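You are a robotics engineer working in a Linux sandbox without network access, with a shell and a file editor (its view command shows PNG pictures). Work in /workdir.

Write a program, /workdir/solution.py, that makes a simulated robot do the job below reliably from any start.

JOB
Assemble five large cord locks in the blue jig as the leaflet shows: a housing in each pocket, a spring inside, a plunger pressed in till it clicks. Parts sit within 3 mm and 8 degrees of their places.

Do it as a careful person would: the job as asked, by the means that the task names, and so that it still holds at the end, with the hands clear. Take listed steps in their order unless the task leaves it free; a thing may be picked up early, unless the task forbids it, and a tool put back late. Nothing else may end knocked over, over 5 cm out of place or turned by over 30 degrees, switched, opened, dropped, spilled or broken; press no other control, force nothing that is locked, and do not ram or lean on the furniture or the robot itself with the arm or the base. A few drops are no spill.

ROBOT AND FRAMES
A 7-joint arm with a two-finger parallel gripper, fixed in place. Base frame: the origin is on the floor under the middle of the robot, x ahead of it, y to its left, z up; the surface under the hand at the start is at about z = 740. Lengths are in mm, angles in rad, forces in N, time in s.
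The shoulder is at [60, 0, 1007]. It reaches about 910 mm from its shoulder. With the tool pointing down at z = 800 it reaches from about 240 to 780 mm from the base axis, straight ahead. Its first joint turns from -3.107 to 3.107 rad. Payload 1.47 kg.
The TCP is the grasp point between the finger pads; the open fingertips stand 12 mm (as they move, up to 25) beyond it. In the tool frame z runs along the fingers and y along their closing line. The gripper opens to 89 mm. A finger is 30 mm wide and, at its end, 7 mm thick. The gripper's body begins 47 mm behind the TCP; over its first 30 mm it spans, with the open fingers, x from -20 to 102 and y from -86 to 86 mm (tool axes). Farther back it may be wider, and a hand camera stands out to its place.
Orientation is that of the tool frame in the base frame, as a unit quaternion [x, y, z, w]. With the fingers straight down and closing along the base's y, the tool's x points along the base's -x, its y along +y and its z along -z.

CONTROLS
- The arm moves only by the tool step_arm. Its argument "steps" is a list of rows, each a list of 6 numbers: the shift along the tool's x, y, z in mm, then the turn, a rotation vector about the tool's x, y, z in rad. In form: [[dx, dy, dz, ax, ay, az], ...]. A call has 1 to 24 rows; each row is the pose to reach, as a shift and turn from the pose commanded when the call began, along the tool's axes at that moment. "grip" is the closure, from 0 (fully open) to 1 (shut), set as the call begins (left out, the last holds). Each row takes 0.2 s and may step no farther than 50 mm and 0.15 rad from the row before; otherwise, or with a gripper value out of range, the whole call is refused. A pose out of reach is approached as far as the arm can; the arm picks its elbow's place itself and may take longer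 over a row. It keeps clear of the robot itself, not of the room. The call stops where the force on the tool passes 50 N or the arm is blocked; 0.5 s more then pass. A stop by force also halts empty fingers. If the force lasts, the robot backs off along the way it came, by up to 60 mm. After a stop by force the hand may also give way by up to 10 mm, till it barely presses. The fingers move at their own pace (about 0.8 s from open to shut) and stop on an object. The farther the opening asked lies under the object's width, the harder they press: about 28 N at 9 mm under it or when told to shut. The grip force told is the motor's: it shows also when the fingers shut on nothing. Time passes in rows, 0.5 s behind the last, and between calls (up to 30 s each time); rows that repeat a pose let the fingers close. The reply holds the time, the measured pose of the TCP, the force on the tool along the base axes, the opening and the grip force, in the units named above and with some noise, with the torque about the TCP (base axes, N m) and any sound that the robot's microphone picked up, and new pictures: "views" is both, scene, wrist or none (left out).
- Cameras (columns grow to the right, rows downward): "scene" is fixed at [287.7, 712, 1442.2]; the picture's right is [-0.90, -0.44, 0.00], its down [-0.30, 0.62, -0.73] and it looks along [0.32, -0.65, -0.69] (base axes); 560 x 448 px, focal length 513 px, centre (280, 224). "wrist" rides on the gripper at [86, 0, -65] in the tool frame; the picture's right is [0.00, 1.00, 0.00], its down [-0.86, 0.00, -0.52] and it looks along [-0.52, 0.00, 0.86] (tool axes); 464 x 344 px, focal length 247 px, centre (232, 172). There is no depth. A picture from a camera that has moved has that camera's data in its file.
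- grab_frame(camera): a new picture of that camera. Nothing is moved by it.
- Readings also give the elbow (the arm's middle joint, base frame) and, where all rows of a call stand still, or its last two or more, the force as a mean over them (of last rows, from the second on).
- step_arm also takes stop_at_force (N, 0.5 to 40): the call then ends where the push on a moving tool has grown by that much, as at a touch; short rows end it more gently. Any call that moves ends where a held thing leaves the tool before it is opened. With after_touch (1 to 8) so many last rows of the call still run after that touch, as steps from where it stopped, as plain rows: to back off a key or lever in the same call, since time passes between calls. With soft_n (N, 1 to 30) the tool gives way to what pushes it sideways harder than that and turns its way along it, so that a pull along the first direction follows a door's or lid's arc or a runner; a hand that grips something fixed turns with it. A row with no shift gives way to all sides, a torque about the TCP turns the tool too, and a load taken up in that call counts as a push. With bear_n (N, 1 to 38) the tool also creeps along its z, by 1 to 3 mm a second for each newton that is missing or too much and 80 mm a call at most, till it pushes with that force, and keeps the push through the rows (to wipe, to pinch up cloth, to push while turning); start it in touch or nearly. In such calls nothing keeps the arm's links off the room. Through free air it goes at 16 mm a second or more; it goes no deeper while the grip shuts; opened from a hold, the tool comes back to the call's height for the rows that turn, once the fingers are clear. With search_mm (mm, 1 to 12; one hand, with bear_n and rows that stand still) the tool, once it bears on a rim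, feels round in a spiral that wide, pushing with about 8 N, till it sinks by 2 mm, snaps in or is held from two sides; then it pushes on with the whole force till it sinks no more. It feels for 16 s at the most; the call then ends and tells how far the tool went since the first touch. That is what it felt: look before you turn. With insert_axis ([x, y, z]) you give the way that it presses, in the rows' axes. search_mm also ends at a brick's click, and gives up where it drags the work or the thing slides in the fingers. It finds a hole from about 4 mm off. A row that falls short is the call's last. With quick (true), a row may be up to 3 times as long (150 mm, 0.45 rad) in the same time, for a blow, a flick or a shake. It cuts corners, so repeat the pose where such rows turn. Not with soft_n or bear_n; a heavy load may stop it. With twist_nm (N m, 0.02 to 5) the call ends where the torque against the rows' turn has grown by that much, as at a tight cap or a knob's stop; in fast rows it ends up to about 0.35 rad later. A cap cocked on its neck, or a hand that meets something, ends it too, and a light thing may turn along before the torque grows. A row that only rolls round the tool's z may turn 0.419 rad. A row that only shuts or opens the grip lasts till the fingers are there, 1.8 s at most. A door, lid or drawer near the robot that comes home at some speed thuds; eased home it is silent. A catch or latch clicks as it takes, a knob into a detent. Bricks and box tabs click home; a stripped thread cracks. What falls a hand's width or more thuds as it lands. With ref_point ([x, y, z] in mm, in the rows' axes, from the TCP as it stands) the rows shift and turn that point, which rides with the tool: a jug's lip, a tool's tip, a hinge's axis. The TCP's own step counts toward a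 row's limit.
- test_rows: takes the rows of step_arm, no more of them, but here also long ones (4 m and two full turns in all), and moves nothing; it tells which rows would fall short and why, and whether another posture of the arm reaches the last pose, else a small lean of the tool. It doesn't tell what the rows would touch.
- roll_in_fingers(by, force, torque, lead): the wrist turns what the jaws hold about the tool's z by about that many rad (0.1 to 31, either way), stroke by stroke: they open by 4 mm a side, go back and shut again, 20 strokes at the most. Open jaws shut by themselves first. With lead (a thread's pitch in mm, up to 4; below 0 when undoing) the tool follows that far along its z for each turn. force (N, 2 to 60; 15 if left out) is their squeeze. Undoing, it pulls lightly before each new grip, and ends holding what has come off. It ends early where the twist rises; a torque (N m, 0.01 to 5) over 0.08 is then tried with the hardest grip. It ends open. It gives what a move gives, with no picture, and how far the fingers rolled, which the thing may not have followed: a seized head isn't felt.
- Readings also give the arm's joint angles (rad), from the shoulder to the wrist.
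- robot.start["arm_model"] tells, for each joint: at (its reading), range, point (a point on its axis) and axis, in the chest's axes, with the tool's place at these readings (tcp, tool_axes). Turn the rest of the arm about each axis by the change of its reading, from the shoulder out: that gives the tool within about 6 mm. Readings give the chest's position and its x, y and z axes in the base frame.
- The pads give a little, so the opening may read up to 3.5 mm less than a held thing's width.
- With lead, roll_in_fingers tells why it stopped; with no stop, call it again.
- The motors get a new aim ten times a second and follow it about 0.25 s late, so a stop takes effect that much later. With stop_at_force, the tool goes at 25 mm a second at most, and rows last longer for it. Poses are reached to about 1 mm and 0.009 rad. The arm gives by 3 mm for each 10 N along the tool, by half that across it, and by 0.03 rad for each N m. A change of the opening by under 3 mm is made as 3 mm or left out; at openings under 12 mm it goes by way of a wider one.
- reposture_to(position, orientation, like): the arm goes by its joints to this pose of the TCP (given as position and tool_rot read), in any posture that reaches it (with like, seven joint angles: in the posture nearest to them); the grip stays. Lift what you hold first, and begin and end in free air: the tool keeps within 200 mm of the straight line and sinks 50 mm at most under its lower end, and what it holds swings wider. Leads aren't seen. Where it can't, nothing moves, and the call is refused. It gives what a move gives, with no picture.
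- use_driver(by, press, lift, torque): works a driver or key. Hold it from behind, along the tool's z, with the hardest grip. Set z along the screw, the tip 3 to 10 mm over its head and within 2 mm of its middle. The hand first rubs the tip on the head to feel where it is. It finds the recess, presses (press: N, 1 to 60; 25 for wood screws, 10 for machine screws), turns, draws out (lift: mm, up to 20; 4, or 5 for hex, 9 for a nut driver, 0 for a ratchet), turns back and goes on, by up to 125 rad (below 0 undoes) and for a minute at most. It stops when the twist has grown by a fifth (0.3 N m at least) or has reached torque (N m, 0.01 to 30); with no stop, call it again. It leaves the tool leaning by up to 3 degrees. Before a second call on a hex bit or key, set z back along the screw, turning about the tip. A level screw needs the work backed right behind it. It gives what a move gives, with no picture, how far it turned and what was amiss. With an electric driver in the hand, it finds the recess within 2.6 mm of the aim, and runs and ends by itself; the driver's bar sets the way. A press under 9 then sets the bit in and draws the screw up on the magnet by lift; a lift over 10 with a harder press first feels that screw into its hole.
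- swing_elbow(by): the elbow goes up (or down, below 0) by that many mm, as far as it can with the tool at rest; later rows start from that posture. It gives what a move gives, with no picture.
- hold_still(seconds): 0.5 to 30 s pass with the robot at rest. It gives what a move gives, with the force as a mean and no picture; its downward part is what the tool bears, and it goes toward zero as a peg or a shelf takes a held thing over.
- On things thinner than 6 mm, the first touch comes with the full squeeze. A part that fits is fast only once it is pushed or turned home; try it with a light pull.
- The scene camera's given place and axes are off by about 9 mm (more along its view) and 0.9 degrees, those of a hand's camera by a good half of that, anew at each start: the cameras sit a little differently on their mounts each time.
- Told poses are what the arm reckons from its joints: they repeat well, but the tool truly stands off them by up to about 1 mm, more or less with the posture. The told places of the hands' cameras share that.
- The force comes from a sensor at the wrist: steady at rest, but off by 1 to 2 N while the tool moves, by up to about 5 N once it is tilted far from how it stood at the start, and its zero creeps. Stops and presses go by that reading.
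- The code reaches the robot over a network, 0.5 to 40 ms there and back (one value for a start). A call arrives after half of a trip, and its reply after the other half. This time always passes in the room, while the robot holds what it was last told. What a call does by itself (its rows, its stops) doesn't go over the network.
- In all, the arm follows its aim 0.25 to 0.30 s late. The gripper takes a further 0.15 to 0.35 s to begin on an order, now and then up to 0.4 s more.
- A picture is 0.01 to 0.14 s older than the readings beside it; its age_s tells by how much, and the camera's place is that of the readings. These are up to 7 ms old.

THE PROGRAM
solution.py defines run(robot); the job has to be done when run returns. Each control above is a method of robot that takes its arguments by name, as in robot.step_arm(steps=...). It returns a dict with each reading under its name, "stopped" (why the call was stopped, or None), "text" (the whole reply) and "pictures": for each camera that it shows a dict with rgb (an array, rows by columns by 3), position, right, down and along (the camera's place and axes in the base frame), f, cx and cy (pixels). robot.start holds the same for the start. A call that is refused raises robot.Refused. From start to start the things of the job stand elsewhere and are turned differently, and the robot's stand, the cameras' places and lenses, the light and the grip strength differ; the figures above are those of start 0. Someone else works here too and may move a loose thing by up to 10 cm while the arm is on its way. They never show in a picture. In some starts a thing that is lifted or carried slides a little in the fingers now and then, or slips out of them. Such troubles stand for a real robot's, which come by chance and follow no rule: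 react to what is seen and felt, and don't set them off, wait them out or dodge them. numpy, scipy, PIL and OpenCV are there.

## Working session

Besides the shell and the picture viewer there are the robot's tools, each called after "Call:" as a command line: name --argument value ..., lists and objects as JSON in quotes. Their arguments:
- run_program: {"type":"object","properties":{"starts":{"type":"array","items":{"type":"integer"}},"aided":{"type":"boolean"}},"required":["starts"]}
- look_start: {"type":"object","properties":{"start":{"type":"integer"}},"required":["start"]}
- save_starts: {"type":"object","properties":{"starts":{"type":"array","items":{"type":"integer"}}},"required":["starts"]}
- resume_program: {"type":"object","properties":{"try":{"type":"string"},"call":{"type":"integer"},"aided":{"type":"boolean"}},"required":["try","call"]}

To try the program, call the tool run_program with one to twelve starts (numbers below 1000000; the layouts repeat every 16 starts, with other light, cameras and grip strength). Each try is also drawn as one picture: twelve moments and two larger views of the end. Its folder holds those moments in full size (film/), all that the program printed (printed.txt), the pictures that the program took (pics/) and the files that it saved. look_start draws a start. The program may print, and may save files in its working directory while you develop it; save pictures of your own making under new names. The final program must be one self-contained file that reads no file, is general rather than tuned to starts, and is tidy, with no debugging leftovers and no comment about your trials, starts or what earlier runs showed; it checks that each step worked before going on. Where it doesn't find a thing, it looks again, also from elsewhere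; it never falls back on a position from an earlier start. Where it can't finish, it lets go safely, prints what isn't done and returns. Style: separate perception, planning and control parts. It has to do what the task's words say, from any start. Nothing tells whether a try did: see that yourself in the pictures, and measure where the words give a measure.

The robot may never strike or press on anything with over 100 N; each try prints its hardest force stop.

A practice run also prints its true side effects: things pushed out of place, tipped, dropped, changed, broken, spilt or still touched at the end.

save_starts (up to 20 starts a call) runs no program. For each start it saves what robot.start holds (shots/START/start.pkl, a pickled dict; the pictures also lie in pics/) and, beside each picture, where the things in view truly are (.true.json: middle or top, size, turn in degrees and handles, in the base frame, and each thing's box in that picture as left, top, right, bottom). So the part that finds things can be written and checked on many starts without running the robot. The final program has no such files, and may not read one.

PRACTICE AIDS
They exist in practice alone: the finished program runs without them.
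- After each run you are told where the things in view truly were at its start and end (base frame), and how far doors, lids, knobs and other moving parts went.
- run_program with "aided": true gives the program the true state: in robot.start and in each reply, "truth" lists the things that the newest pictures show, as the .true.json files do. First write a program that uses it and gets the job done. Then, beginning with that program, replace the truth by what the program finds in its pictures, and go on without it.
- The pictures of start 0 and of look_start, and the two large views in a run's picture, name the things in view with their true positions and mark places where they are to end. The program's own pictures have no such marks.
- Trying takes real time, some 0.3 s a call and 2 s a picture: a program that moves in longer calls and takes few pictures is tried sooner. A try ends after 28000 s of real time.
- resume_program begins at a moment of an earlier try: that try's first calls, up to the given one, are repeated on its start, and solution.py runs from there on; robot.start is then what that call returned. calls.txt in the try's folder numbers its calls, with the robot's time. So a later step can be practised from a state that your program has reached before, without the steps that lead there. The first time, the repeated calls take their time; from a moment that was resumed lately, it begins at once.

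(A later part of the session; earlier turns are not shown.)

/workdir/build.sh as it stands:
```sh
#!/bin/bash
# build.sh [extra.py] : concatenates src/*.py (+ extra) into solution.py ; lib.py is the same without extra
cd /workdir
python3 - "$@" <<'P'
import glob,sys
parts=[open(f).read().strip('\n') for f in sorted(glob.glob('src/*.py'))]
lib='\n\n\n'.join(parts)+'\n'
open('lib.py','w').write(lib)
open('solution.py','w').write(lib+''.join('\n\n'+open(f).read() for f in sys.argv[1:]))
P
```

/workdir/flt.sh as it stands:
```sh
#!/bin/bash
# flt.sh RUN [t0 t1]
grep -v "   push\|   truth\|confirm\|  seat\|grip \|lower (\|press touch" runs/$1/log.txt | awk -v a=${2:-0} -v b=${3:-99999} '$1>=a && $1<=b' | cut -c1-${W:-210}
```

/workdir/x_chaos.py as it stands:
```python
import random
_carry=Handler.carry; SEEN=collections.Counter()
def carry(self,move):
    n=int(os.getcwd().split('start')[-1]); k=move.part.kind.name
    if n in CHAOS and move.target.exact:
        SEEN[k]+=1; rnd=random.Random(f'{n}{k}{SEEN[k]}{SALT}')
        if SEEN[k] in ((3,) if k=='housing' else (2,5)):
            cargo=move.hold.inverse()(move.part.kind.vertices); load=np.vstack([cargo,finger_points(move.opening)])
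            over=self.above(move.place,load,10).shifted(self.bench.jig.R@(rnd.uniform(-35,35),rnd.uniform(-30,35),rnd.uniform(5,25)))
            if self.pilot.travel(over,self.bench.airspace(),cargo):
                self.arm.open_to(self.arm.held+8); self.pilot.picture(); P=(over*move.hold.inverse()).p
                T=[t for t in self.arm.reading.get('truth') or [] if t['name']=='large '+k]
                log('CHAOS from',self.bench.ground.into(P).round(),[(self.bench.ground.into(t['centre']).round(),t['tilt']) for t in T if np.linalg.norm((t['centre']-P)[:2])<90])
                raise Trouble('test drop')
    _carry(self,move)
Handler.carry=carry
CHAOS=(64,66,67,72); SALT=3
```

```bash
cd /workdir && W=200 ./flt.sh 025_start64 0 1010 | head -30; cat t_mc.py | head -40
```

```text
   772 stock ((p 1.01) (p 0.96) (p 0.95) (p 0.93) (p 0.93) (s 0.54))
   784 spring 1 [638.55,244.27,766.37] 0.48 NONE
   784 drag spring [638.55,244.27,766.37] None
   784 sweep spring [638.55,244.27,766.37] [-37.75,0.01,0.0]
   802 swept [-0.2,-0.09,0.89] [0.3,0.7,0.4]
   814 near ((plunger [688.8,128.46,744.36] 0.96) (plunger [552.0,212.6,744.31] 0.96) (spring [577.53,245.73,744.35] 0.69))
   817 spring 1 [577.39,245.9,744.35] 0.53 STAGE sq8.8 gap5.0 t0 y-28 -> t-0 y90 tip[0.0,-2.0,-0.0] drop0.0 cost3.40
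   866 spring 1 [459.54,200.44,744.36] 0.52 STAGE sq8.8 gap5.0 t60 y-91 -> t-20 y-0 tip[-0.0,10.0,-2.0] drop0.0 cost2.59
   912 spring 1 [461.12,200.25,748.96] 0.63 SEAT sq8.8 gap5.0 t-0 y-12 -> t-0 y-21 tip[0.0,-0.0,1.0] drop24.0 cost0.10
   952 plunger 0 [552.25,212.45,744.31] 0.92 SEAT sq13.7 gap5.0 t-40 y91 -> t50 y-26 tip[-0.0,7.0,1.0] drop4.0 cost1.23
from devlib2 import *
from t_plan import show
import sys
res=collections.Counter()
for n in map(int,sys.argv[1:]):
    D=load(n); k=Kinematics(D['start']); H,p,R=pickle.load(open(f'v/ob{n}.pkl','rb')); jig=Pose(p,R); ob=Relief(jig,H); inv=jig.inverse()
    P=[true_part(t,jig.p[2]-740-(0.6 if t.get('tilt',0)>60 and 'plunger' in t['name'] else 0)) for t in D['things']]
    rnd=np.random.default_rng(n)
    for q in P:
        if q.vertices[:,2].min()>jig.p[2]+3: continue
        stage=KINDS.index(q.kind)
        rest=[o for o in P if o is not q and KINDS.index(o.kind)>=stage and (o.kind is not q.kind or rnd.random()<0.5)]
        seated=[Part(kk,jig*Pose([x,0,kk.seat])) for x in POCKET_XS for kk in KINDS[:stage]]
        rel=ob.with_parts(rest+seated)
        for _ in range(4):
            d=rot_z(rnd.uniform(0,6.28))[:,0]; L=rnd.uniform(60,100); s=0
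            while s<L and rel.headroom(q.vertices+d*(s+2),0)>-1.5: s+=2
            m=Part(q.kind,q.pose.shifted(d*s)); hit=s<L
            if s<6: continue
            if rel.headroom(m.vertices,30)>-1.5 and m.distance(k.shoulder)<750: res['easy']+=1; continue
            pl=GraspPlanner(k,rel); mv=plan_move(pl,m,jig*Pose([0,0,q.kind.seat]))
            out='ok' if mv is not None and mv.cost<2.6 else 'costly' if mv is not None else 'drag' if m.lying and plan_drag(pl,m) else 'FAIL'
            res[out,hit]+=1
            if out!='ok': print(n,q.kind.name[0],inv(m.pose.p).round().astype(int),f'r{m.distance(k.shoulder):.0f}','hit' if hit else 'free',out,show(mv,k,None) if mv else '',flush=True)
print(res)
```

```bash
cd /workdir && sed -i 's/^CHAOS=.*/CHAOS=(80,91,93,95); SALT=4/' x_chaos.py; ./build.sh x_log.py x_chaos.py && cp -r src v/src_026
```

```text
(no output)
```

Call:
run_program --starts '[94,110,89,84,86,76,69,80,91,93,95]' --aided true

```text
start 94: the program ran to its end; ended at 927 s after 634 calls; force stops 0; side effects: none; picture: runs/026_start94/film.png
truly, at the start (base frame, mm): large housing middle [771.0, 26.0, 758.0], turned 178.0 degrees; large spring middle [414.0, -190.0, 749.0], turned -93.0 degrees; large housing middle [482.0, -69.0, 758.0], turned 139.0 degrees; large spring middle [639.0, -382.0, 749.0], turned 39.0 degrees; large housing middle [668.0, -324.0, 758.0], turned -145.0 degrees; large spring middle [485.0, -303.0, 749.0], turned 38.0 degrees; large housing middle [518.0, 29.0, 758.0], turned 51.0 degrees; large spring middle [730.0, -57.0, 749.0], turned -115.0 degrees; large housing middle [598.0, -18.0, 758.0], turned 31.0 degrees; large spring middle [660.0, -23.0, 761.0], turned 106.0 degrees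; large plunger middle [436.0, -249.0, 745.0], turned -31.0 degrees; large plunger middle [766.0, -152.0, 745.0], turned 150.0 degrees; large plunger middle [590.0, -169.0, 761.0], turned 112.0 degrees; large plunger middle [695.0, -395.0, 745.0], turned 104.0 degrees; spring peg bar middle [653.0, -61.0, 749.0], turned -93.0 degrees; blue sample lock middle [675.0, 109.0, 749.0], turned -83.0 degrees
truly, at the end (base frame, mm): large housing middle [590.0, -262.0, 764.0], turned 90.0 degrees; large housing middle [590.0, -79.0, 764.0], turned 90.0 degrees; large housing middle [590.0, -217.0, 764.0], turned 90.0 degrees; large housing middle [590.0, -171.0, 764.0], turned -90.0 degrees; large housing middle [590.0, -124.0, 764.0], turned -90.0 degrees; large plunger middle [590.0, -124.0, 778.0], turned -90.0 degrees; large plunger middle [590.0, -79.0, 778.0], turned 90.0 degrees; large plunger middle [590.0, -217.0, 778.0], turned 88.0 degrees; large plunger middle [590.0, -262.0, 778.0], turned 90.0 degrees; large plunger middle [590.0, -171.0, 778.0], turned 91.0 degrees; plunger holder middle [740.0, -215.0, 746.0], turned -90.0 degrees; stop collar middle [640.0, -470.0, 750.0], turned -90.0 degrees; spring peg bar middle [653.0, -61.0, 749.0], turned -93.0 degrees; press nest middle [500.0, -470.0, 753.0], turned -90.0 degrees; press nest middle [570.0, -495.0, 753.0], turned -90.0 degrees; return spring middle [710.0, -475.0, 762.0], turned -90.0 degrees
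5 of 5 cord locks are assembled.
sim 927s real 1180s cpu 117s

start 110: the program ran to its end; ended at 904 s after 615 calls; force stops 0; side effects: none; picture: runs/026_start110/film.png
truly, at the start (base frame, mm): large housing middle [771.0, 26.0, 758.0], turned 178.0 degrees; large spring middle [414.0, -190.0, 749.0], turned -93.0 degrees; large housing middle [482.0, -69.0, 758.0], turned 139.0 degrees; large spring middle [639.0, -382.0, 749.0], turned 39.0 degrees; large housing middle [668.0, -324.0, 758.0], turned -145.0 degrees; large spring middle [485.0, -303.0, 749.0], turned 38.0 degrees; large housing middle [518.0, 29.0, 758.0], turned 51.0 degrees; large spring middle [730.0, -57.0, 749.0], turned -115.0 degrees; large housing middle [598.0, -18.0, 758.0], turned 31.0 degrees; large spring middle [660.0, -23.0, 761.0], turned 106.0 degrees; large plunger middle [480.0, -414.0, 745.0], turned -91.0 degrees; large plunger middle [436.0, -249.0, 745.0], turned -31.0 degrees; large plunger middle [766.0, -152.0, 745.0], turned 150.0 degrees; large plunger middle [590.0, -169.0, 761.0], turned 112.0 degrees; large plunger middle [695.0, -395.0, 745.0], turned 104.0 degrees; press nest middle [500.0, -470.0, 753.0], turned -90.0 degrees
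truly, at the end (base frame, mm): large housing middle [590.0, -263.0, 764.0], turned 90.0 degrees; large housing middle [590.0, -78.0, 764.0], turned 90.0 degrees; large housing middle [590.0, -217.0, 764.0], turned 90.0 degrees; large housing middle [590.0, -171.0, 764.0], turned -90.0 degrees; large housing middle [590.0, -124.0, 764.0], turned -90.0 degrees; large plunger middle [590.0, -124.0, 778.0], turned -90.0 degrees; large plunger middle [590.0, -78.0, 778.0], turned 90.0 degrees; large plunger middle [590.0, -263.0, 778.0], turned 87.0 degrees; large plunger middle [590.0, -217.0, 778.0], turned 90.0 degrees; large plunger middle [590.0, -171.0, 778.0], turned 90.0 degrees; plunger holder middle [740.0, -215.0, 746.0], turned -90.0 degrees; spring peg bar middle [653.0, -61.0, 749.0], turned -93.0 degrees; stop collar middle [640.0, -470.0, 750.0], turned -90.0 degrees; press nest middle [500.0, -470.0, 753.0], turned -90.0 degrees; press nest middle [570.0, -495.0, 753.0], turned -90.0 degrees; return spring middle [710.0, -475.0, 762.0], turned -90.0 degrees
5 of 5 cord locks are assembled.
sim 904s real 1159s cpu 129s

start 89: the program ran to its end; ended at 962 s after 647 calls; force stops 0; side effects: none; picture: runs/026_start89/film.png
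truly, at the start (base frame, mm): large housing middle [507.0, -393.0, 758.0], turned 59.0 degrees; large spring middle [796.0, -434.0, 749.0], turned 17.0 degrees; large housing middle [575.0, -301.0, 758.0], turned 135.0 degrees; large spring middle [611.0, -431.0, 749.0], turned 136.0 degrees; large housing middle [502.0, -319.0, 758.0], turned 43.0 degrees; large spring middle [433.0, -533.0, 749.0], turned 50.0 degrees; large housing middle [503.0, -543.0, 758.0], turned -107.0 degrees; large spring middle [544.0, -574.0, 761.0], turned -6.0 degrees; large housing middle [524.0, -673.0, 758.0], turned -17.0 degrees; large spring middle [583.0, -440.0, 749.0], turned 87.0 degrees; large plunger middle [546.0, -218.0, 745.0], turned 171.0 degrees; large plunger middle [563.0, -647.0, 745.0], turned 22.0 degrees; large plunger middle [643.0, -330.0, 762.0], turned -96.0 degrees; large plunger middle [505.0, -248.0, 745.0], turned -10.0 degrees; large plunger middle [440.0, -612.0, 745.0], turned -58.0 degrees; press nest middle [304.0, -544.0, 753.0], turned -135.0 degrees
truly, at the end (base frame, mm): large housing middle [580.0, -396.0, 764.0], turned -135.0 degrees; large housing middle [645.0, -331.0, 764.0], turned -135.0 degrees; large housing middle [613.0, -364.0, 764.0], turned 45.0 degrees; large housing middle [548.0, -428.0, 764.0], turned 45.0 degrees; large housing middle [515.0, -461.0, 764.0], turned -135.0 degrees; large plunger middle [613.0, -364.0, 778.0], turned 44.0 degrees; large plunger middle [580.0, -396.0, 778.0], turned 44.0 degrees; large plunger middle [515.0, -461.0, 778.0], turned 46.0 degrees; large plunger middle [645.0, -331.0, 778.0], turned 46.0 degrees; large plunger middle [548.0, -428.0, 778.0], turned 45.0 degrees; spring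 peg bar middle [616.0, -497.0, 749.0], turned -137.0 degrees; plunger holder middle [654.0, -534.0, 746.0], turned -135.0 degrees; stop collar middle [403.0, -643.0, 750.0], turned -135.0 degrees; press nest middle [304.0, -544.0, 753.0], turned -135.0 degrees; press nest middle [336.0, -612.0, 753.0], turned -135.0 degrees; lock leaflet middle [791.0, -607.0, 873.0], turned -135.0 degrees
Pocket 2, plunger: it is gone from its place; looking again.
5 of 5 cord locks are assembled.
sim 962s real 1177s cpu 128s

start 84: the program ran to its end; ended at 1029 s after 660 calls; force stops 0; side effects: none; picture: runs/026_start84/film.png
truly, at the start (base frame, mm): large housing middle [575.0, 372.0, 758.0], turned -19.0 degrees; large spring middle [540.0, 243.0, 749.0], turned -91.0 degrees; large housing middle [457.0, 230.0, 758.0], turned -34.0 degrees; large spring middle [757.0, 295.0, 749.0], turned 50.0 degrees; large housing middle [501.0, 138.0, 758.0], turned -114.0 degrees; large housing middle [732.0, 127.0, 758.0], turned 0.0 degrees; large spring middle [538.0, 273.0, 749.0], turned -85.0 degrees; large housing middle [676.0, 142.0, 758.0], turned -38.0 degrees; large spring middle [593.0, 200.0, 749.0], turned 124.0 degrees; large plunger middle [505.0, 359.0, 745.0], turned 77.0 degrees; large plunger middle [504.0, 26.0, 745.0], turned 39.0 degrees; large plunger middle [588.0, 164.0, 745.0], turned -92.0 degrees; large plunger middle [826.0, 45.0, 745.0], turned 0.0 degrees; large plunger middle [804.0, 380.0, 745.0], turned -35.0 degrees; spring peg bar middle [730.0, 275.0, 749.0], turned -90.0 degrees; press nest middle [550.0, -70.0, 753.0], turned -90.0 degrees
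truly, at the end (base frame, mm): large housing middle [641.0, 322.0, 764.0], turned 90.0 degrees; large housing middle [640.0, 276.0, 764.0], turned 90.0 degrees; large housing middle [641.0, 184.0, 764.0], turned -90.0 degrees; large housing middle [640.0, 138.0, 764.0], turned 90.0 degrees; large housing middle [640.0, 230.0, 764.0], turned 90.0 degrees; large plunger middle [640.0, 276.0, 778.0], turned 90.0 degrees; large plunger middle [641.0, 184.0, 778.0], turned 90.0 degrees; large plunger middle [641.0, 322.0, 778.0], turned 89.0 degrees; large plunger middle [640.0, 138.0, 778.0], turned 90.0 degrees; large plunger middle [640.0, 230.0, 778.0], turned 90.0 degrees; spring peg bar middle [730.0, 275.0, 749.0], turned -90.0 degrees; plunger holder middle [802.0, 216.0, 746.0], turned -88.0 degrees; stop collar middle [690.0, -70.0, 750.0], turned -90.0 degrees; press nest middle [550.0, -70.0, 753.0], turned -90.0 degrees; press nest middle [620.0, -95.0, 753.0], turned -90.0 degrees; return spring middle [760.0, -75.0, 762.0], turned -90.0 degrees
5 of 5 cord locks are assembled.
sim 1029s real 1303s cpu 172s

start 86: the program ran to its end; ended at 1017 s after 667 calls; force stops 0; side effects: none; picture: runs/026_start86/film.png
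truly, at the start (base frame, mm): large housing middle [497.0, 167.0, 758.0], turned 3.0 degrees; large spring middle [702.0, 118.0, 744.0], turned 73.0 degrees; large housing middle [474.0, 66.0, 758.0], turned 125.0 degrees; large spring middle [720.0, 283.0, 749.0], turned 75.0 degrees; large housing middle [527.0, 103.0, 758.0], turned 115.0 degrees; large spring middle [574.0, -104.0, 749.0], turned -99.0 degrees; large housing middle [335.0, 115.0, 758.0], turned -131.0 degrees; large spring middle [403.0, 76.0, 749.0], turned -161.0 degrees; large housing middle [499.0, 18.0, 758.0], turned 80.0 degrees; large spring middle [451.0, -61.0, 749.0], turned 132.0 degrees; large plunger middle [628.0, -102.0, 745.0], turned -60.0 degrees; large plunger middle [757.0, 64.0, 745.0], turned 26.0 degrees; large plunger middle [608.0, 288.0, 745.0], turned -133.0 degrees; large plunger middle [738.0, -146.0, 745.0], turned -9.0 degrees; large plunger middle [661.0, -38.0, 745.0], turned -141.0 degrees; sample case middle [550.0, 455.0, 759.0], turned -90.0 degrees
truly, at the end (base frame, mm): large housing middle [590.0, 172.0, 764.0], turned 90.0 degrees; large housing middle [590.0, 79.0, 764.0], turned -90.0 degrees; large housing middle [590.0, 126.0, 764.0], turned -90.0 degrees; large housing middle [590.0, -12.0, 764.0], turned 90.0 degrees; large housing middle [590.0, 34.0, 764.0], turned 90.0 degrees; large plunger middle [590.0, 172.0, 778.0], turned 91.0 degrees; large plunger middle [590.0, -12.0, 778.0], turned 89.0 degrees; large plunger middle [590.0, 126.0, 778.0], turned 89.0 degrees; large plunger middle [590.0, 34.0, 778.0], turned 90.0 degrees; large plunger middle [590.0, 79.0, 778.0], turned 90.0 degrees; spring peg bar middle [650.0, 129.0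, 749.0], turned -91.0 degrees; plunger holder middle [730.0, 50.0, 746.0], turned -89.0 degrees; stop collar middle [640.0, -220.0, 750.0], turned -90.0 degrees; press nest middle [500.0, -220.0, 753.0], turned -90.0 degrees; press nest middle [570.0, -245.0, 753.0], turned -90.0 degrees; return spring middle [710.0, -225.0, 762.0], turned -90.0 degrees
5 of 5 cord locks are assembled.
sim 1017s real 1225s cpu 137s

start 76: the program ran to its end; ended at 937 s after 619 calls; force stops 0; side effects: none; picture: runs/026_start76/film.png
truly, at the start (base frame, mm): large housing middle [683.0, -22.0, 758.0], turned 33.0 degrees; large spring middle [564.0, -108.0, 749.0], turned 111.0 degrees; large housing middle [493.0, -166.0, 758.0], turned -148.0 degrees; large spring middle [669.0, -252.0, 749.0], turned 64.0 degrees; large housing middle [788.0, -227.0, 758.0], turned 52.0 degrees; large spring middle [818.0, 77.0, 749.0], turned 31.0 degrees; large housing middle [660.0, -205.0, 758.0], turned -17.0 degrees; large spring middle [816.0, 38.0, 749.0], turned 83.0 degrees; large housing middle [689.0, -140.0, 758.0], turned -80.0 degrees; large spring middle [565.0, -39.0, 749.0], turned -96.0 degrees; large plunger middle [791.0, 116.0, 745.0], turned 167.0 degrees; large plunger middle [571.0, 49.0, 745.0], turned 30.0 degrees; large plunger middle [670.0, 184.0, 745.0], turned -37.0 degrees; large plunger middle [733.0, -242.0, 745.0], turned -93.0 degrees; large plunger middle [509.0, -238.0, 745.0], turned 79.0 degrees; spring peg bar middle [730.0, 25.0, 749.0], turned -90.0 degrees
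truly, at the end (base frame, mm): large housing middle [640.0, 72.0, 764.0], turned 90.0 degrees; large housing middle [640.0, -20.0, 764.0], turned 90.0 degrees; large housing middle [640.0, -112.0, 764.0], turned 90.0 degrees; large housing middle [640.0, -66.0, 764.0], turned -90.0 degrees; large housing middle [640.0, 26.0, 764.0], turned 90.0 degrees; large plunger middle [640.0, -20.0, 778.0], turned 89.0 degrees; large plunger middle [640.0, 72.0, 778.0], turned 90.0 degrees; large plunger middle [640.0, 26.0, 778.0], turned 90.0 degrees; large plunger middle [640.0, -66.0, 778.0], turned 90.0 degrees; large plunger middle [640.0, -112.0, 778.0], turned 91.0 degrees; plunger holder middle [790.0, -65.0, 746.0], turned -90.0 degrees; spring peg bar middle [730.0, 25.0, 749.0], turned -90.0 degrees; stop collar middle [690.0, -320.0, 750.0], turned -90.0 degrees; press nest middle [550.0, -320.0, 753.0], turned -90.0 degrees; press nest middle [620.0, -345.0, 753.0], turned -90.0 degrees; lock leaflet middle [939.0, -20.0, 873.0], turned -90.0 degrees
Pocket 1, plunger: it slipped out of the fingers; looking again.
Pocket 5, plunger: it is gone from its place; looking again.
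5 of 5 cord locks are assembled.
sim 937s real 1173s cpu 131s

start 69: the program ran to its end; ended at 867 s after 616 calls; force stops 0; side effects: none; picture: runs/026_start69/film.png
truly, at the start (base frame, mm): large housing middle [459.0, 38.0, 758.0], turned 52.0 degrees; large spring middle [583.0, 100.0, 749.0], turned -28.0 degrees; large housing middle [535.0, 95.0, 758.0], turned 28.0 degrees; large spring middle [475.0, 210.0, 749.0], turned 68.0 degrees; large housing middle [552.0, 170.0, 758.0], turned -87.0 degrees; large spring middle [452.0, 142.0, 749.0], turned 55.0 degrees; large housing middle [638.0, 333.0, 758.0], turned 105.0 degrees; large spring middle [511.0, 214.0, 749.0], turned 40.0 degrees; large housing middle [718.0, 25.0, 758.0], turned 26.0 degrees; large spring middle [472.0, 101.0, 749.0], turned -101.0 degrees; large plunger middle [596.0, -32.0, 745.0], turned 97.0 degrees; large plunger middle [680.0, 107.0, 745.0], turned 158.0 degrees; large plunger middle [574.0, 288.0, 745.0], turned 161.0 degrees; large plunger middle [611.0, -124.0, 745.0], turned -21.0 degrees; large plunger middle [675.0, 286.0, 745.0], turned -126.0 degrees; press nest middle [550.0, -170.0, 753.0], turned -90.0 degrees
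truly, at the end (base frame, mm): large housing middle [640.0, 84.0, 764.0], turned 90.0 degrees; large housing middle [640.0, 176.0, 764.0], turned 90.0 degrees; large housing middle [641.0, 222.0, 764.0], turned -90.0 degrees; large housing middle [640.0, 130.0, 764.0], turned 90.0 degrees; large housing middle [640.0, 38.0, 764.0], turned 90.0 degrees; large plunger middle [641.0, 222.0, 778.0], turned 90.0 degrees; large plunger middle [640.0, 130.0, 778.0], turned 90.0 degrees; large plunger middle [640.0, 84.0, 778.0], turned 90.0 degrees; large plunger middle [640.0, 38.0, 778.0], turned 90.0 degrees; large plunger middle [640.0, 176.0, 778.0], turned 90.0 degrees; plunger holder middle [790.0, 85.0, 746.0], turned -90.0 degrees; spring peg bar middle [730.0, 175.0, 749.0], turned -90.0 degrees; stop collar middle [690.0, -170.0, 750.0], turned -90.0 degrees; press nest middle [550.0, -170.0, 753.0], turned -90.0 degrees; press nest middle [620.0, -195.0, 753.0], turned -90.0 degrees; return spring middle [760.0, -175.0, 762.0], turned -90.0 degrees
Pocket 2, spring: it slipped out of the fingers; looking again.
5 of 5 cord locks are assembled.
sim 867s real 1053s cpu 93s

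start 80: the program ran to its end; ended at 1224 s after 811 calls; force stops 0; side effects: none; picture: runs/026_start80/film.png
truly, at the start (base frame, mm): large housing middle [492.0, 71.0, 758.0], turned 52.0 degrees; large spring middle [754.0, 102.0, 749.0], turned 151.0 degrees; large housing middle [484.0, 295.0, 758.0], turned 137.0 degrees; large spring middle [638.0, 375.0, 749.0], turned 58.0 degrees; large housing middle [588.0, 309.0, 758.0], turned 100.0 degrees; large spring middle [712.0, -19.0, 749.0], turned 68.0 degrees; large housing middle [703.0, 27.0, 758.0], turned -2.0 degrees; large spring middle [764.0, 246.0, 749.0], turned 167.0 degrees; large housing middle [470.0, -10.0, 758.0], turned 133.0 degrees; large spring middle [551.0, 52.0, 749.0], turned -86.0 degrees; large plunger middle [575.0, 383.0, 745.0], turned -145.0 degrees; large plunger middle [544.0, -53.0, 745.0], turned -98.0 degrees; large plunger middle [690.0, 128.0, 745.0], turned 165.0 degrees; large plunger middle [553.0, 212.0, 745.0], turned -154.0 degrees; large plunger middle [530.0, 148.0, 745.0], turned -91.0 degrees; sample case middle [600.0, 555.0, 759.0], turned -90.0 degrees
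truly, at the end (base frame, mm): large housing middle [640.0, 134.0, 764.0], turned 90.0 degrees; large housing middle [641.0, 272.0, 764.0], turned -90.0 degrees; large housing middle [640.0, 226.0, 764.0], turned 90.0 degrees; large housing middle [640.0, 180.0, 764.0], turned 90.0 degrees; large housing middle [641.0, 87.0, 764.0], turned -90.0 degrees; large plunger middle [640.0, 180.0, 778.0], turned 90.0 degrees; large plunger middle [641.0, 87.0, 778.0], turned -90.0 degrees; large plunger middle [640.0, 226.0, 778.0], turned 91.0 degrees; large plunger middle [640.0, 134.0, 778.0], turned 90.0 degrees; large plunger middle [641.0, 272.0, 778.0], turned 87.0 degrees; plunger holder middle [790.0, 135.0, 746.0], turned -90.0 degrees; spring peg bar middle [730.0, 225.0, 749.0], turned -90.0 degrees; stop collar middle [690.0, -120.0, 750.0], turned -90.0 degrees; press nest middle [550.0, -120.0, 753.0], turned -90.0 degrees; press nest middle [620.0, -145.0, 753.0], turned -90.0 degrees; return spring middle [760.0, -125.0, 762.0], turned -90.0 degrees
Pocket 3, housing: test drop; looking again.
Pocket 2, spring: test drop; looking again.
Pocket 4, spring: test drop; looking again.
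Pocket 2, plunger: test drop; looking again.
Pocket 4, plunger: test drop; looking again.
Pocket 5, plunger: it slipped out of the fingers; looking again.
5 of 5 cord locks are assembled.
sim 1224s real 1474s cpu 170s

start 91: the program ran to its end; ended at 1314 s after 877 calls; force stops 0; side effects: none; picture: runs/026_start91/film.png
truly, at the start (base frame, mm): large housing middle [729.0, -17.0, 758.0], turned 64.0 degrees; large spring middle [543.0, 92.0, 749.0], turned 106.0 degrees; large housing middle [593.0, -97.0, 758.0], turned 64.0 degrees; large spring middle [694.0, 172.0, 755.0], turned 115.0 degrees; large housing middle [498.0, 221.0, 758.0], turned -100.0 degrees; large spring middle [500.0, 41.0, 749.0], turned 40.0 degrees; large housing middle [622.0, 223.0, 758.0], turned 105.0 degrees; large spring middle [576.0, 131.0, 749.0], turned 128.0 degrees; large housing middle [691.0, -107.0, 758.0], turned -82.0 degrees; large spring middle [738.0, 68.0, 749.0], turned 100.0 degrees; large plunger middle [484.0, 73.0, 745.0], turned -92.0 degrees; large plunger middle [609.0, 168.0, 745.0], turned -30.0 degrees; large plunger middle [712.0, 258.0, 745.0], turned -161.0 degrees; large plunger middle [781.0, -113.0, 745.0], turned -96.0 degrees; large plunger middle [821.0, 237.0, 745.0], turned 179.0 degrees; press nest middle [600.0, -220.0, 753.0], turned -90.0 degrees
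truly, at the end (base frame, mm): large housing middle [690.0, 80.0, 764.0], turned 90.0 degrees; large housing middle [690.0, 34.0, 764.0], turned 90.0 degrees; large housing middle [691.0, 126.0, 764.0], turned -90.0 degrees; large housing middle [690.0, 172.0, 764.0], turned 90.0 degrees; large housing middle [690.0, -12.0, 764.0], turned -90.0 degrees; large plunger middle [690.0, 172.0, 778.0], turned 90.0 degrees; large plunger middle [691.0, 126.0, 778.0], turned -90.0 degrees; large plunger middle [690.0, 80.0, 778.0], turned 89.0 degrees; large plunger middle [690.0, -12.0, 778.0], turned 93.0 degrees; large plunger middle [690.0, 34.0, 778.0], turned 89.0 degrees; plunger holder middle [840.0, 35.0, 746.0], turned -90.0 degrees; spring peg bar middle [780.0, 125.0, 749.0], turned -90.0 degrees; stop collar middle [740.0, -220.0, 750.0], turned -90.0 degrees; press nest middle [600.0, -220.0, 753.0], turned -90.0 degrees; press nest middle [670.0, -245.0, 753.0], turned -90.0 degrees; return spring middle [810.0, -225.0, 762.0], turned -90.0 degrees
Pocket 3, housing: test drop; looking again.
Pocket 2, spring: test drop; looking again.
Pocket 4, spring: test drop; looking again.
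Pocket 2, plunger: test drop; looking again.
Pocket 4, plunger: test drop; looking again.
5 of 5 cord locks are assembled.
sim 1314s real 1648s cpu 227s

start 93: the program ran to its end; ended at 1385 s after 900 calls; force stops 0; side effects: none; picture: runs/026_start93/film.png
truly, at the start (base frame, mm): large housing middle [529.0, -28.0, 758.0], turned 149.0 degrees; large spring middle [769.0, -66.0, 749.0], turned 10.0 degrees; large housing middle [464.0, -155.0, 758.0], turned -85.0 degrees; large spring middle [650.0, 260.0, 749.0], turned -159.0 degrees; large housing middle [758.0, -135.0, 758.0], turned 2.0 degrees; large spring middle [447.0, 248.0, 749.0], turned -54.0 degrees; large housing middle [390.0, 83.0, 758.0], turned 49.0 degrees; large spring middle [453.0, -14.0, 749.0], turned 131.0 degrees; large housing middle [603.0, 232.0, 758.0], turned -55.0 degrees; large spring middle [716.0, -89.0, 749.0], turned -90.0 degrees; large plunger middle [644.0, 167.0, 745.0], turned -152.0 degrees; large plunger middle [493.0, -105.0, 745.0], turned 60.0 degrees; large plunger middle [605.0, -166.0, 745.0], turned -92.0 degrees; large plunger middle [629.0, -103.0, 745.0], turned -12.0 degrees; large plunger middle [663.0, -44.0, 745.0], turned -80.0 degrees; press nest middle [500.0, -220.0, 753.0], turned -90.0 degrees
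truly, at the end (base frame, mm): large housing middle [590.0, 80.0, 764.0], turned -90.0 degrees; large housing middle [590.0, 34.0, 764.0], turned 90.0 degrees; large housing middle [590.0, -12.0, 764.0], turned -90.0 degrees; large housing middle [590.0, 172.0, 764.0], turned 90.0 degrees; large housing middle [590.0, 126.0, 764.0], turned 90.0 degrees; large plunger middle [590.0, 34.0, 778.0], turned -91.0 degrees; large plunger middle [590.0, 172.0, 778.0], turned 90.0 degrees; large plunger middle [590.0, 80.0, 778.0], turned 91.0 degrees; large plunger middle [590.0, 126.0, 778.0], turned 90.0 degrees; large plunger middle [590.0, -12.0, 778.0], turned 90.0 degrees; plunger holder middle [740.0, 35.0, 746.0], turned -90.0 degrees; spring peg bar middle [680.0, 125.0, 749.0], turned -90.0 degrees; stop collar middle [640.0, -220.0, 750.0], turned -90.0 degrees; press nest middle [500.0, -220.0, 753.0], turned -90.0 degrees; press nest middle [570.0, -245.0, 753.0], turned -90.0 degrees; return spring middle [710.0, -225.0, 762.0], turned -90.0 degrees
Pocket 3, housing: test drop; looking again.
Pocket 2, spring: test drop; looking again.
Pocket 4, spring: test drop; looking again.
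Pocket 2, plunger: test drop; looking again.
Pocket 2, plunger: it is gone from its place; looking again.
Pocket 4, plunger: test drop; looking again.
5 of 5 cord locks are assembled.
sim 1385s real 1680s cpu 233s

start 95: the program ran to its end; ended at 1931 s after 1388 calls; force stops 0; side effects: none; picture: runs/026_start95/film.png
truly, at the start (base frame, mm): large housing middle [589.0, 112.0, 758.0], turned 173.0 degrees; large spring middle [519.0, 80.0, 749.0], turned -61.0 degrees; large housing middle [597.0, 197.0, 758.0], turned -13.0 degrees; large spring middle [570.0, 77.0, 749.0], turned 49.0 degrees; large housing middle [532.0, -107.0, 758.0], turned -153.0 degrees; large spring middle [873.0, 63.0, 749.0], turned 23.0 degrees; large housing middle [704.0, -91.0, 758.0], turned 90.0 degrees; large spring middle [534.0, 196.0, 749.0], turned -157.0 degrees; large housing middle [648.0, -72.0, 758.0], turned -38.0 degrees; large spring middle [787.0, -61.0, 749.0], turned -149.0 degrees; large plunger middle [646.0, 130.0, 745.0], turned -34.0 degrees; large plunger middle [793.0, -24.0, 745.0], turned 178.0 degrees; large plunger middle [559.0, -36.0, 745.0], turned -84.0 degrees; large plunger middle [525.0, 7.0, 745.0], turned 162.0 degrees; large plunger middle [764.0, -118.0, 745.0], turned -14.0 degrees
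truly, at the end (base frame, mm): large housing middle [690.0, -12.0, 764.0], turned 90.0 degrees; large housing middle [690.0, 172.0, 764.0], turned 90.0 degrees; large housing middle [690.0, 126.0, 764.0], turned -90.0 degrees; large housing middle [690.0, 80.0, 764.0], turned -90.0 degrees; large housing middle [690.0, 34.0, 764.0], turned 90.0 degrees; large plunger middle [690.0, 33.0, 782.0], turned 90.0 degrees; large plunger middle [690.0, 80.0, 778.0], turned 90.0 degrees; large plunger middle [690.0, 172.0, 778.0], turned 89.0 degrees; large plunger middle [690.0, 126.0, 778.0], turned 91.0 degrees; large plunger middle [690.0, -12.0, 778.0], turned -91.0 degrees; plunger holder middle [840.0, 35.0, 746.0], turned -90.0 degrees; spring peg bar middle [780.0, 125.0, 749.0], turned -90.0 degrees; stop collar middle [740.0, -220.0, 750.0], turned -90.0 degrees; press nest middle [600.0, -220.0, 753.0], turned -90.0 degrees; press nest middle [670.0, -245.0, 753.0], turned -90.0 degrees; return spring middle [810.0, -225.0, 762.0], turned -90.0 degrees
Pocket 2, housing: it doesn't go in; looking again.
Pocket 2, housing: test drop; looking again.
Pocket 2, spring: test drop; looking again.
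Pocket 4, spring: test drop; looking again.
Pocket 2, plunger: test drop; looking again.
Pocket 4, plunger: it slipped out of the fingers; looking again.
Pocket 4, plunger: test drop; looking again.
Pocket 4, plunger: the plunger didn't click; looking again.
Pocket 4, plunger: the plunger didn't click; looking again.
Pocket 4, plunger: the plunger didn't click; looking again.
Pocket 4, plunger: the plunger didn't click; looking again.
Pocket 4, plunger: the plunger didn't click; looking again.
Pocket 4, plunger: the plunger didn't click; looking again.
Pocket 4, plunger: the plunger didn't click; looking again.
Pocket 4, plunger: the plunger didn't click; looking again.
Pocket 4, plunger: the plunger didn't click; looking again.
Pocket 4, plunger: the plunger didn't click; looking again.
Pocket 4, plunger: the plunger didn't click; looking again.
Pocket 4, plunger: the plunger didn't click; looking again.
Pocket 4, plunger: the plunger didn't click; looking again.
Pocket 4, plunger: the plunger didn't click; looking again.
Pocket 4, plunger: the plunger didn't click; looking again.
Pocket 4, plunger: the plunger didn't click; looking again.
Not done: pocket 4 has a plunger that did not click.
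4 of 5 cord locks are assembled.
sim 1931s real 2235s cpu 223s
```

```bash
cd /workdir && ls runs | tail -20 && wc -l src/*
```

```text
024_start67
024_start72
024_start73
024_start75
024_start77
024_start78
024_start79
024_start81
025_start64
026_start110
026_start69
026_start76
026_start80
026_start84
026_start86
026_start89
026_start91
026_start93
026_start94
026_start95
    17 src/00_head.py
    75 src/10_geometry.py
   178 src/15_shapes.py
   229 src/20_views.py
   113 src/22_jig.py
   194 src/24_bench.py
   230 src/26_parts.py
   130 src/28_world.py
   185 src/30_kinematics.py
   311 src/32_grasps.py
   140 src/40_arm.py
    54 src/45_pilot.py
   158 src/50_handling.py
   268 src/60_job.py
  2282 total
```

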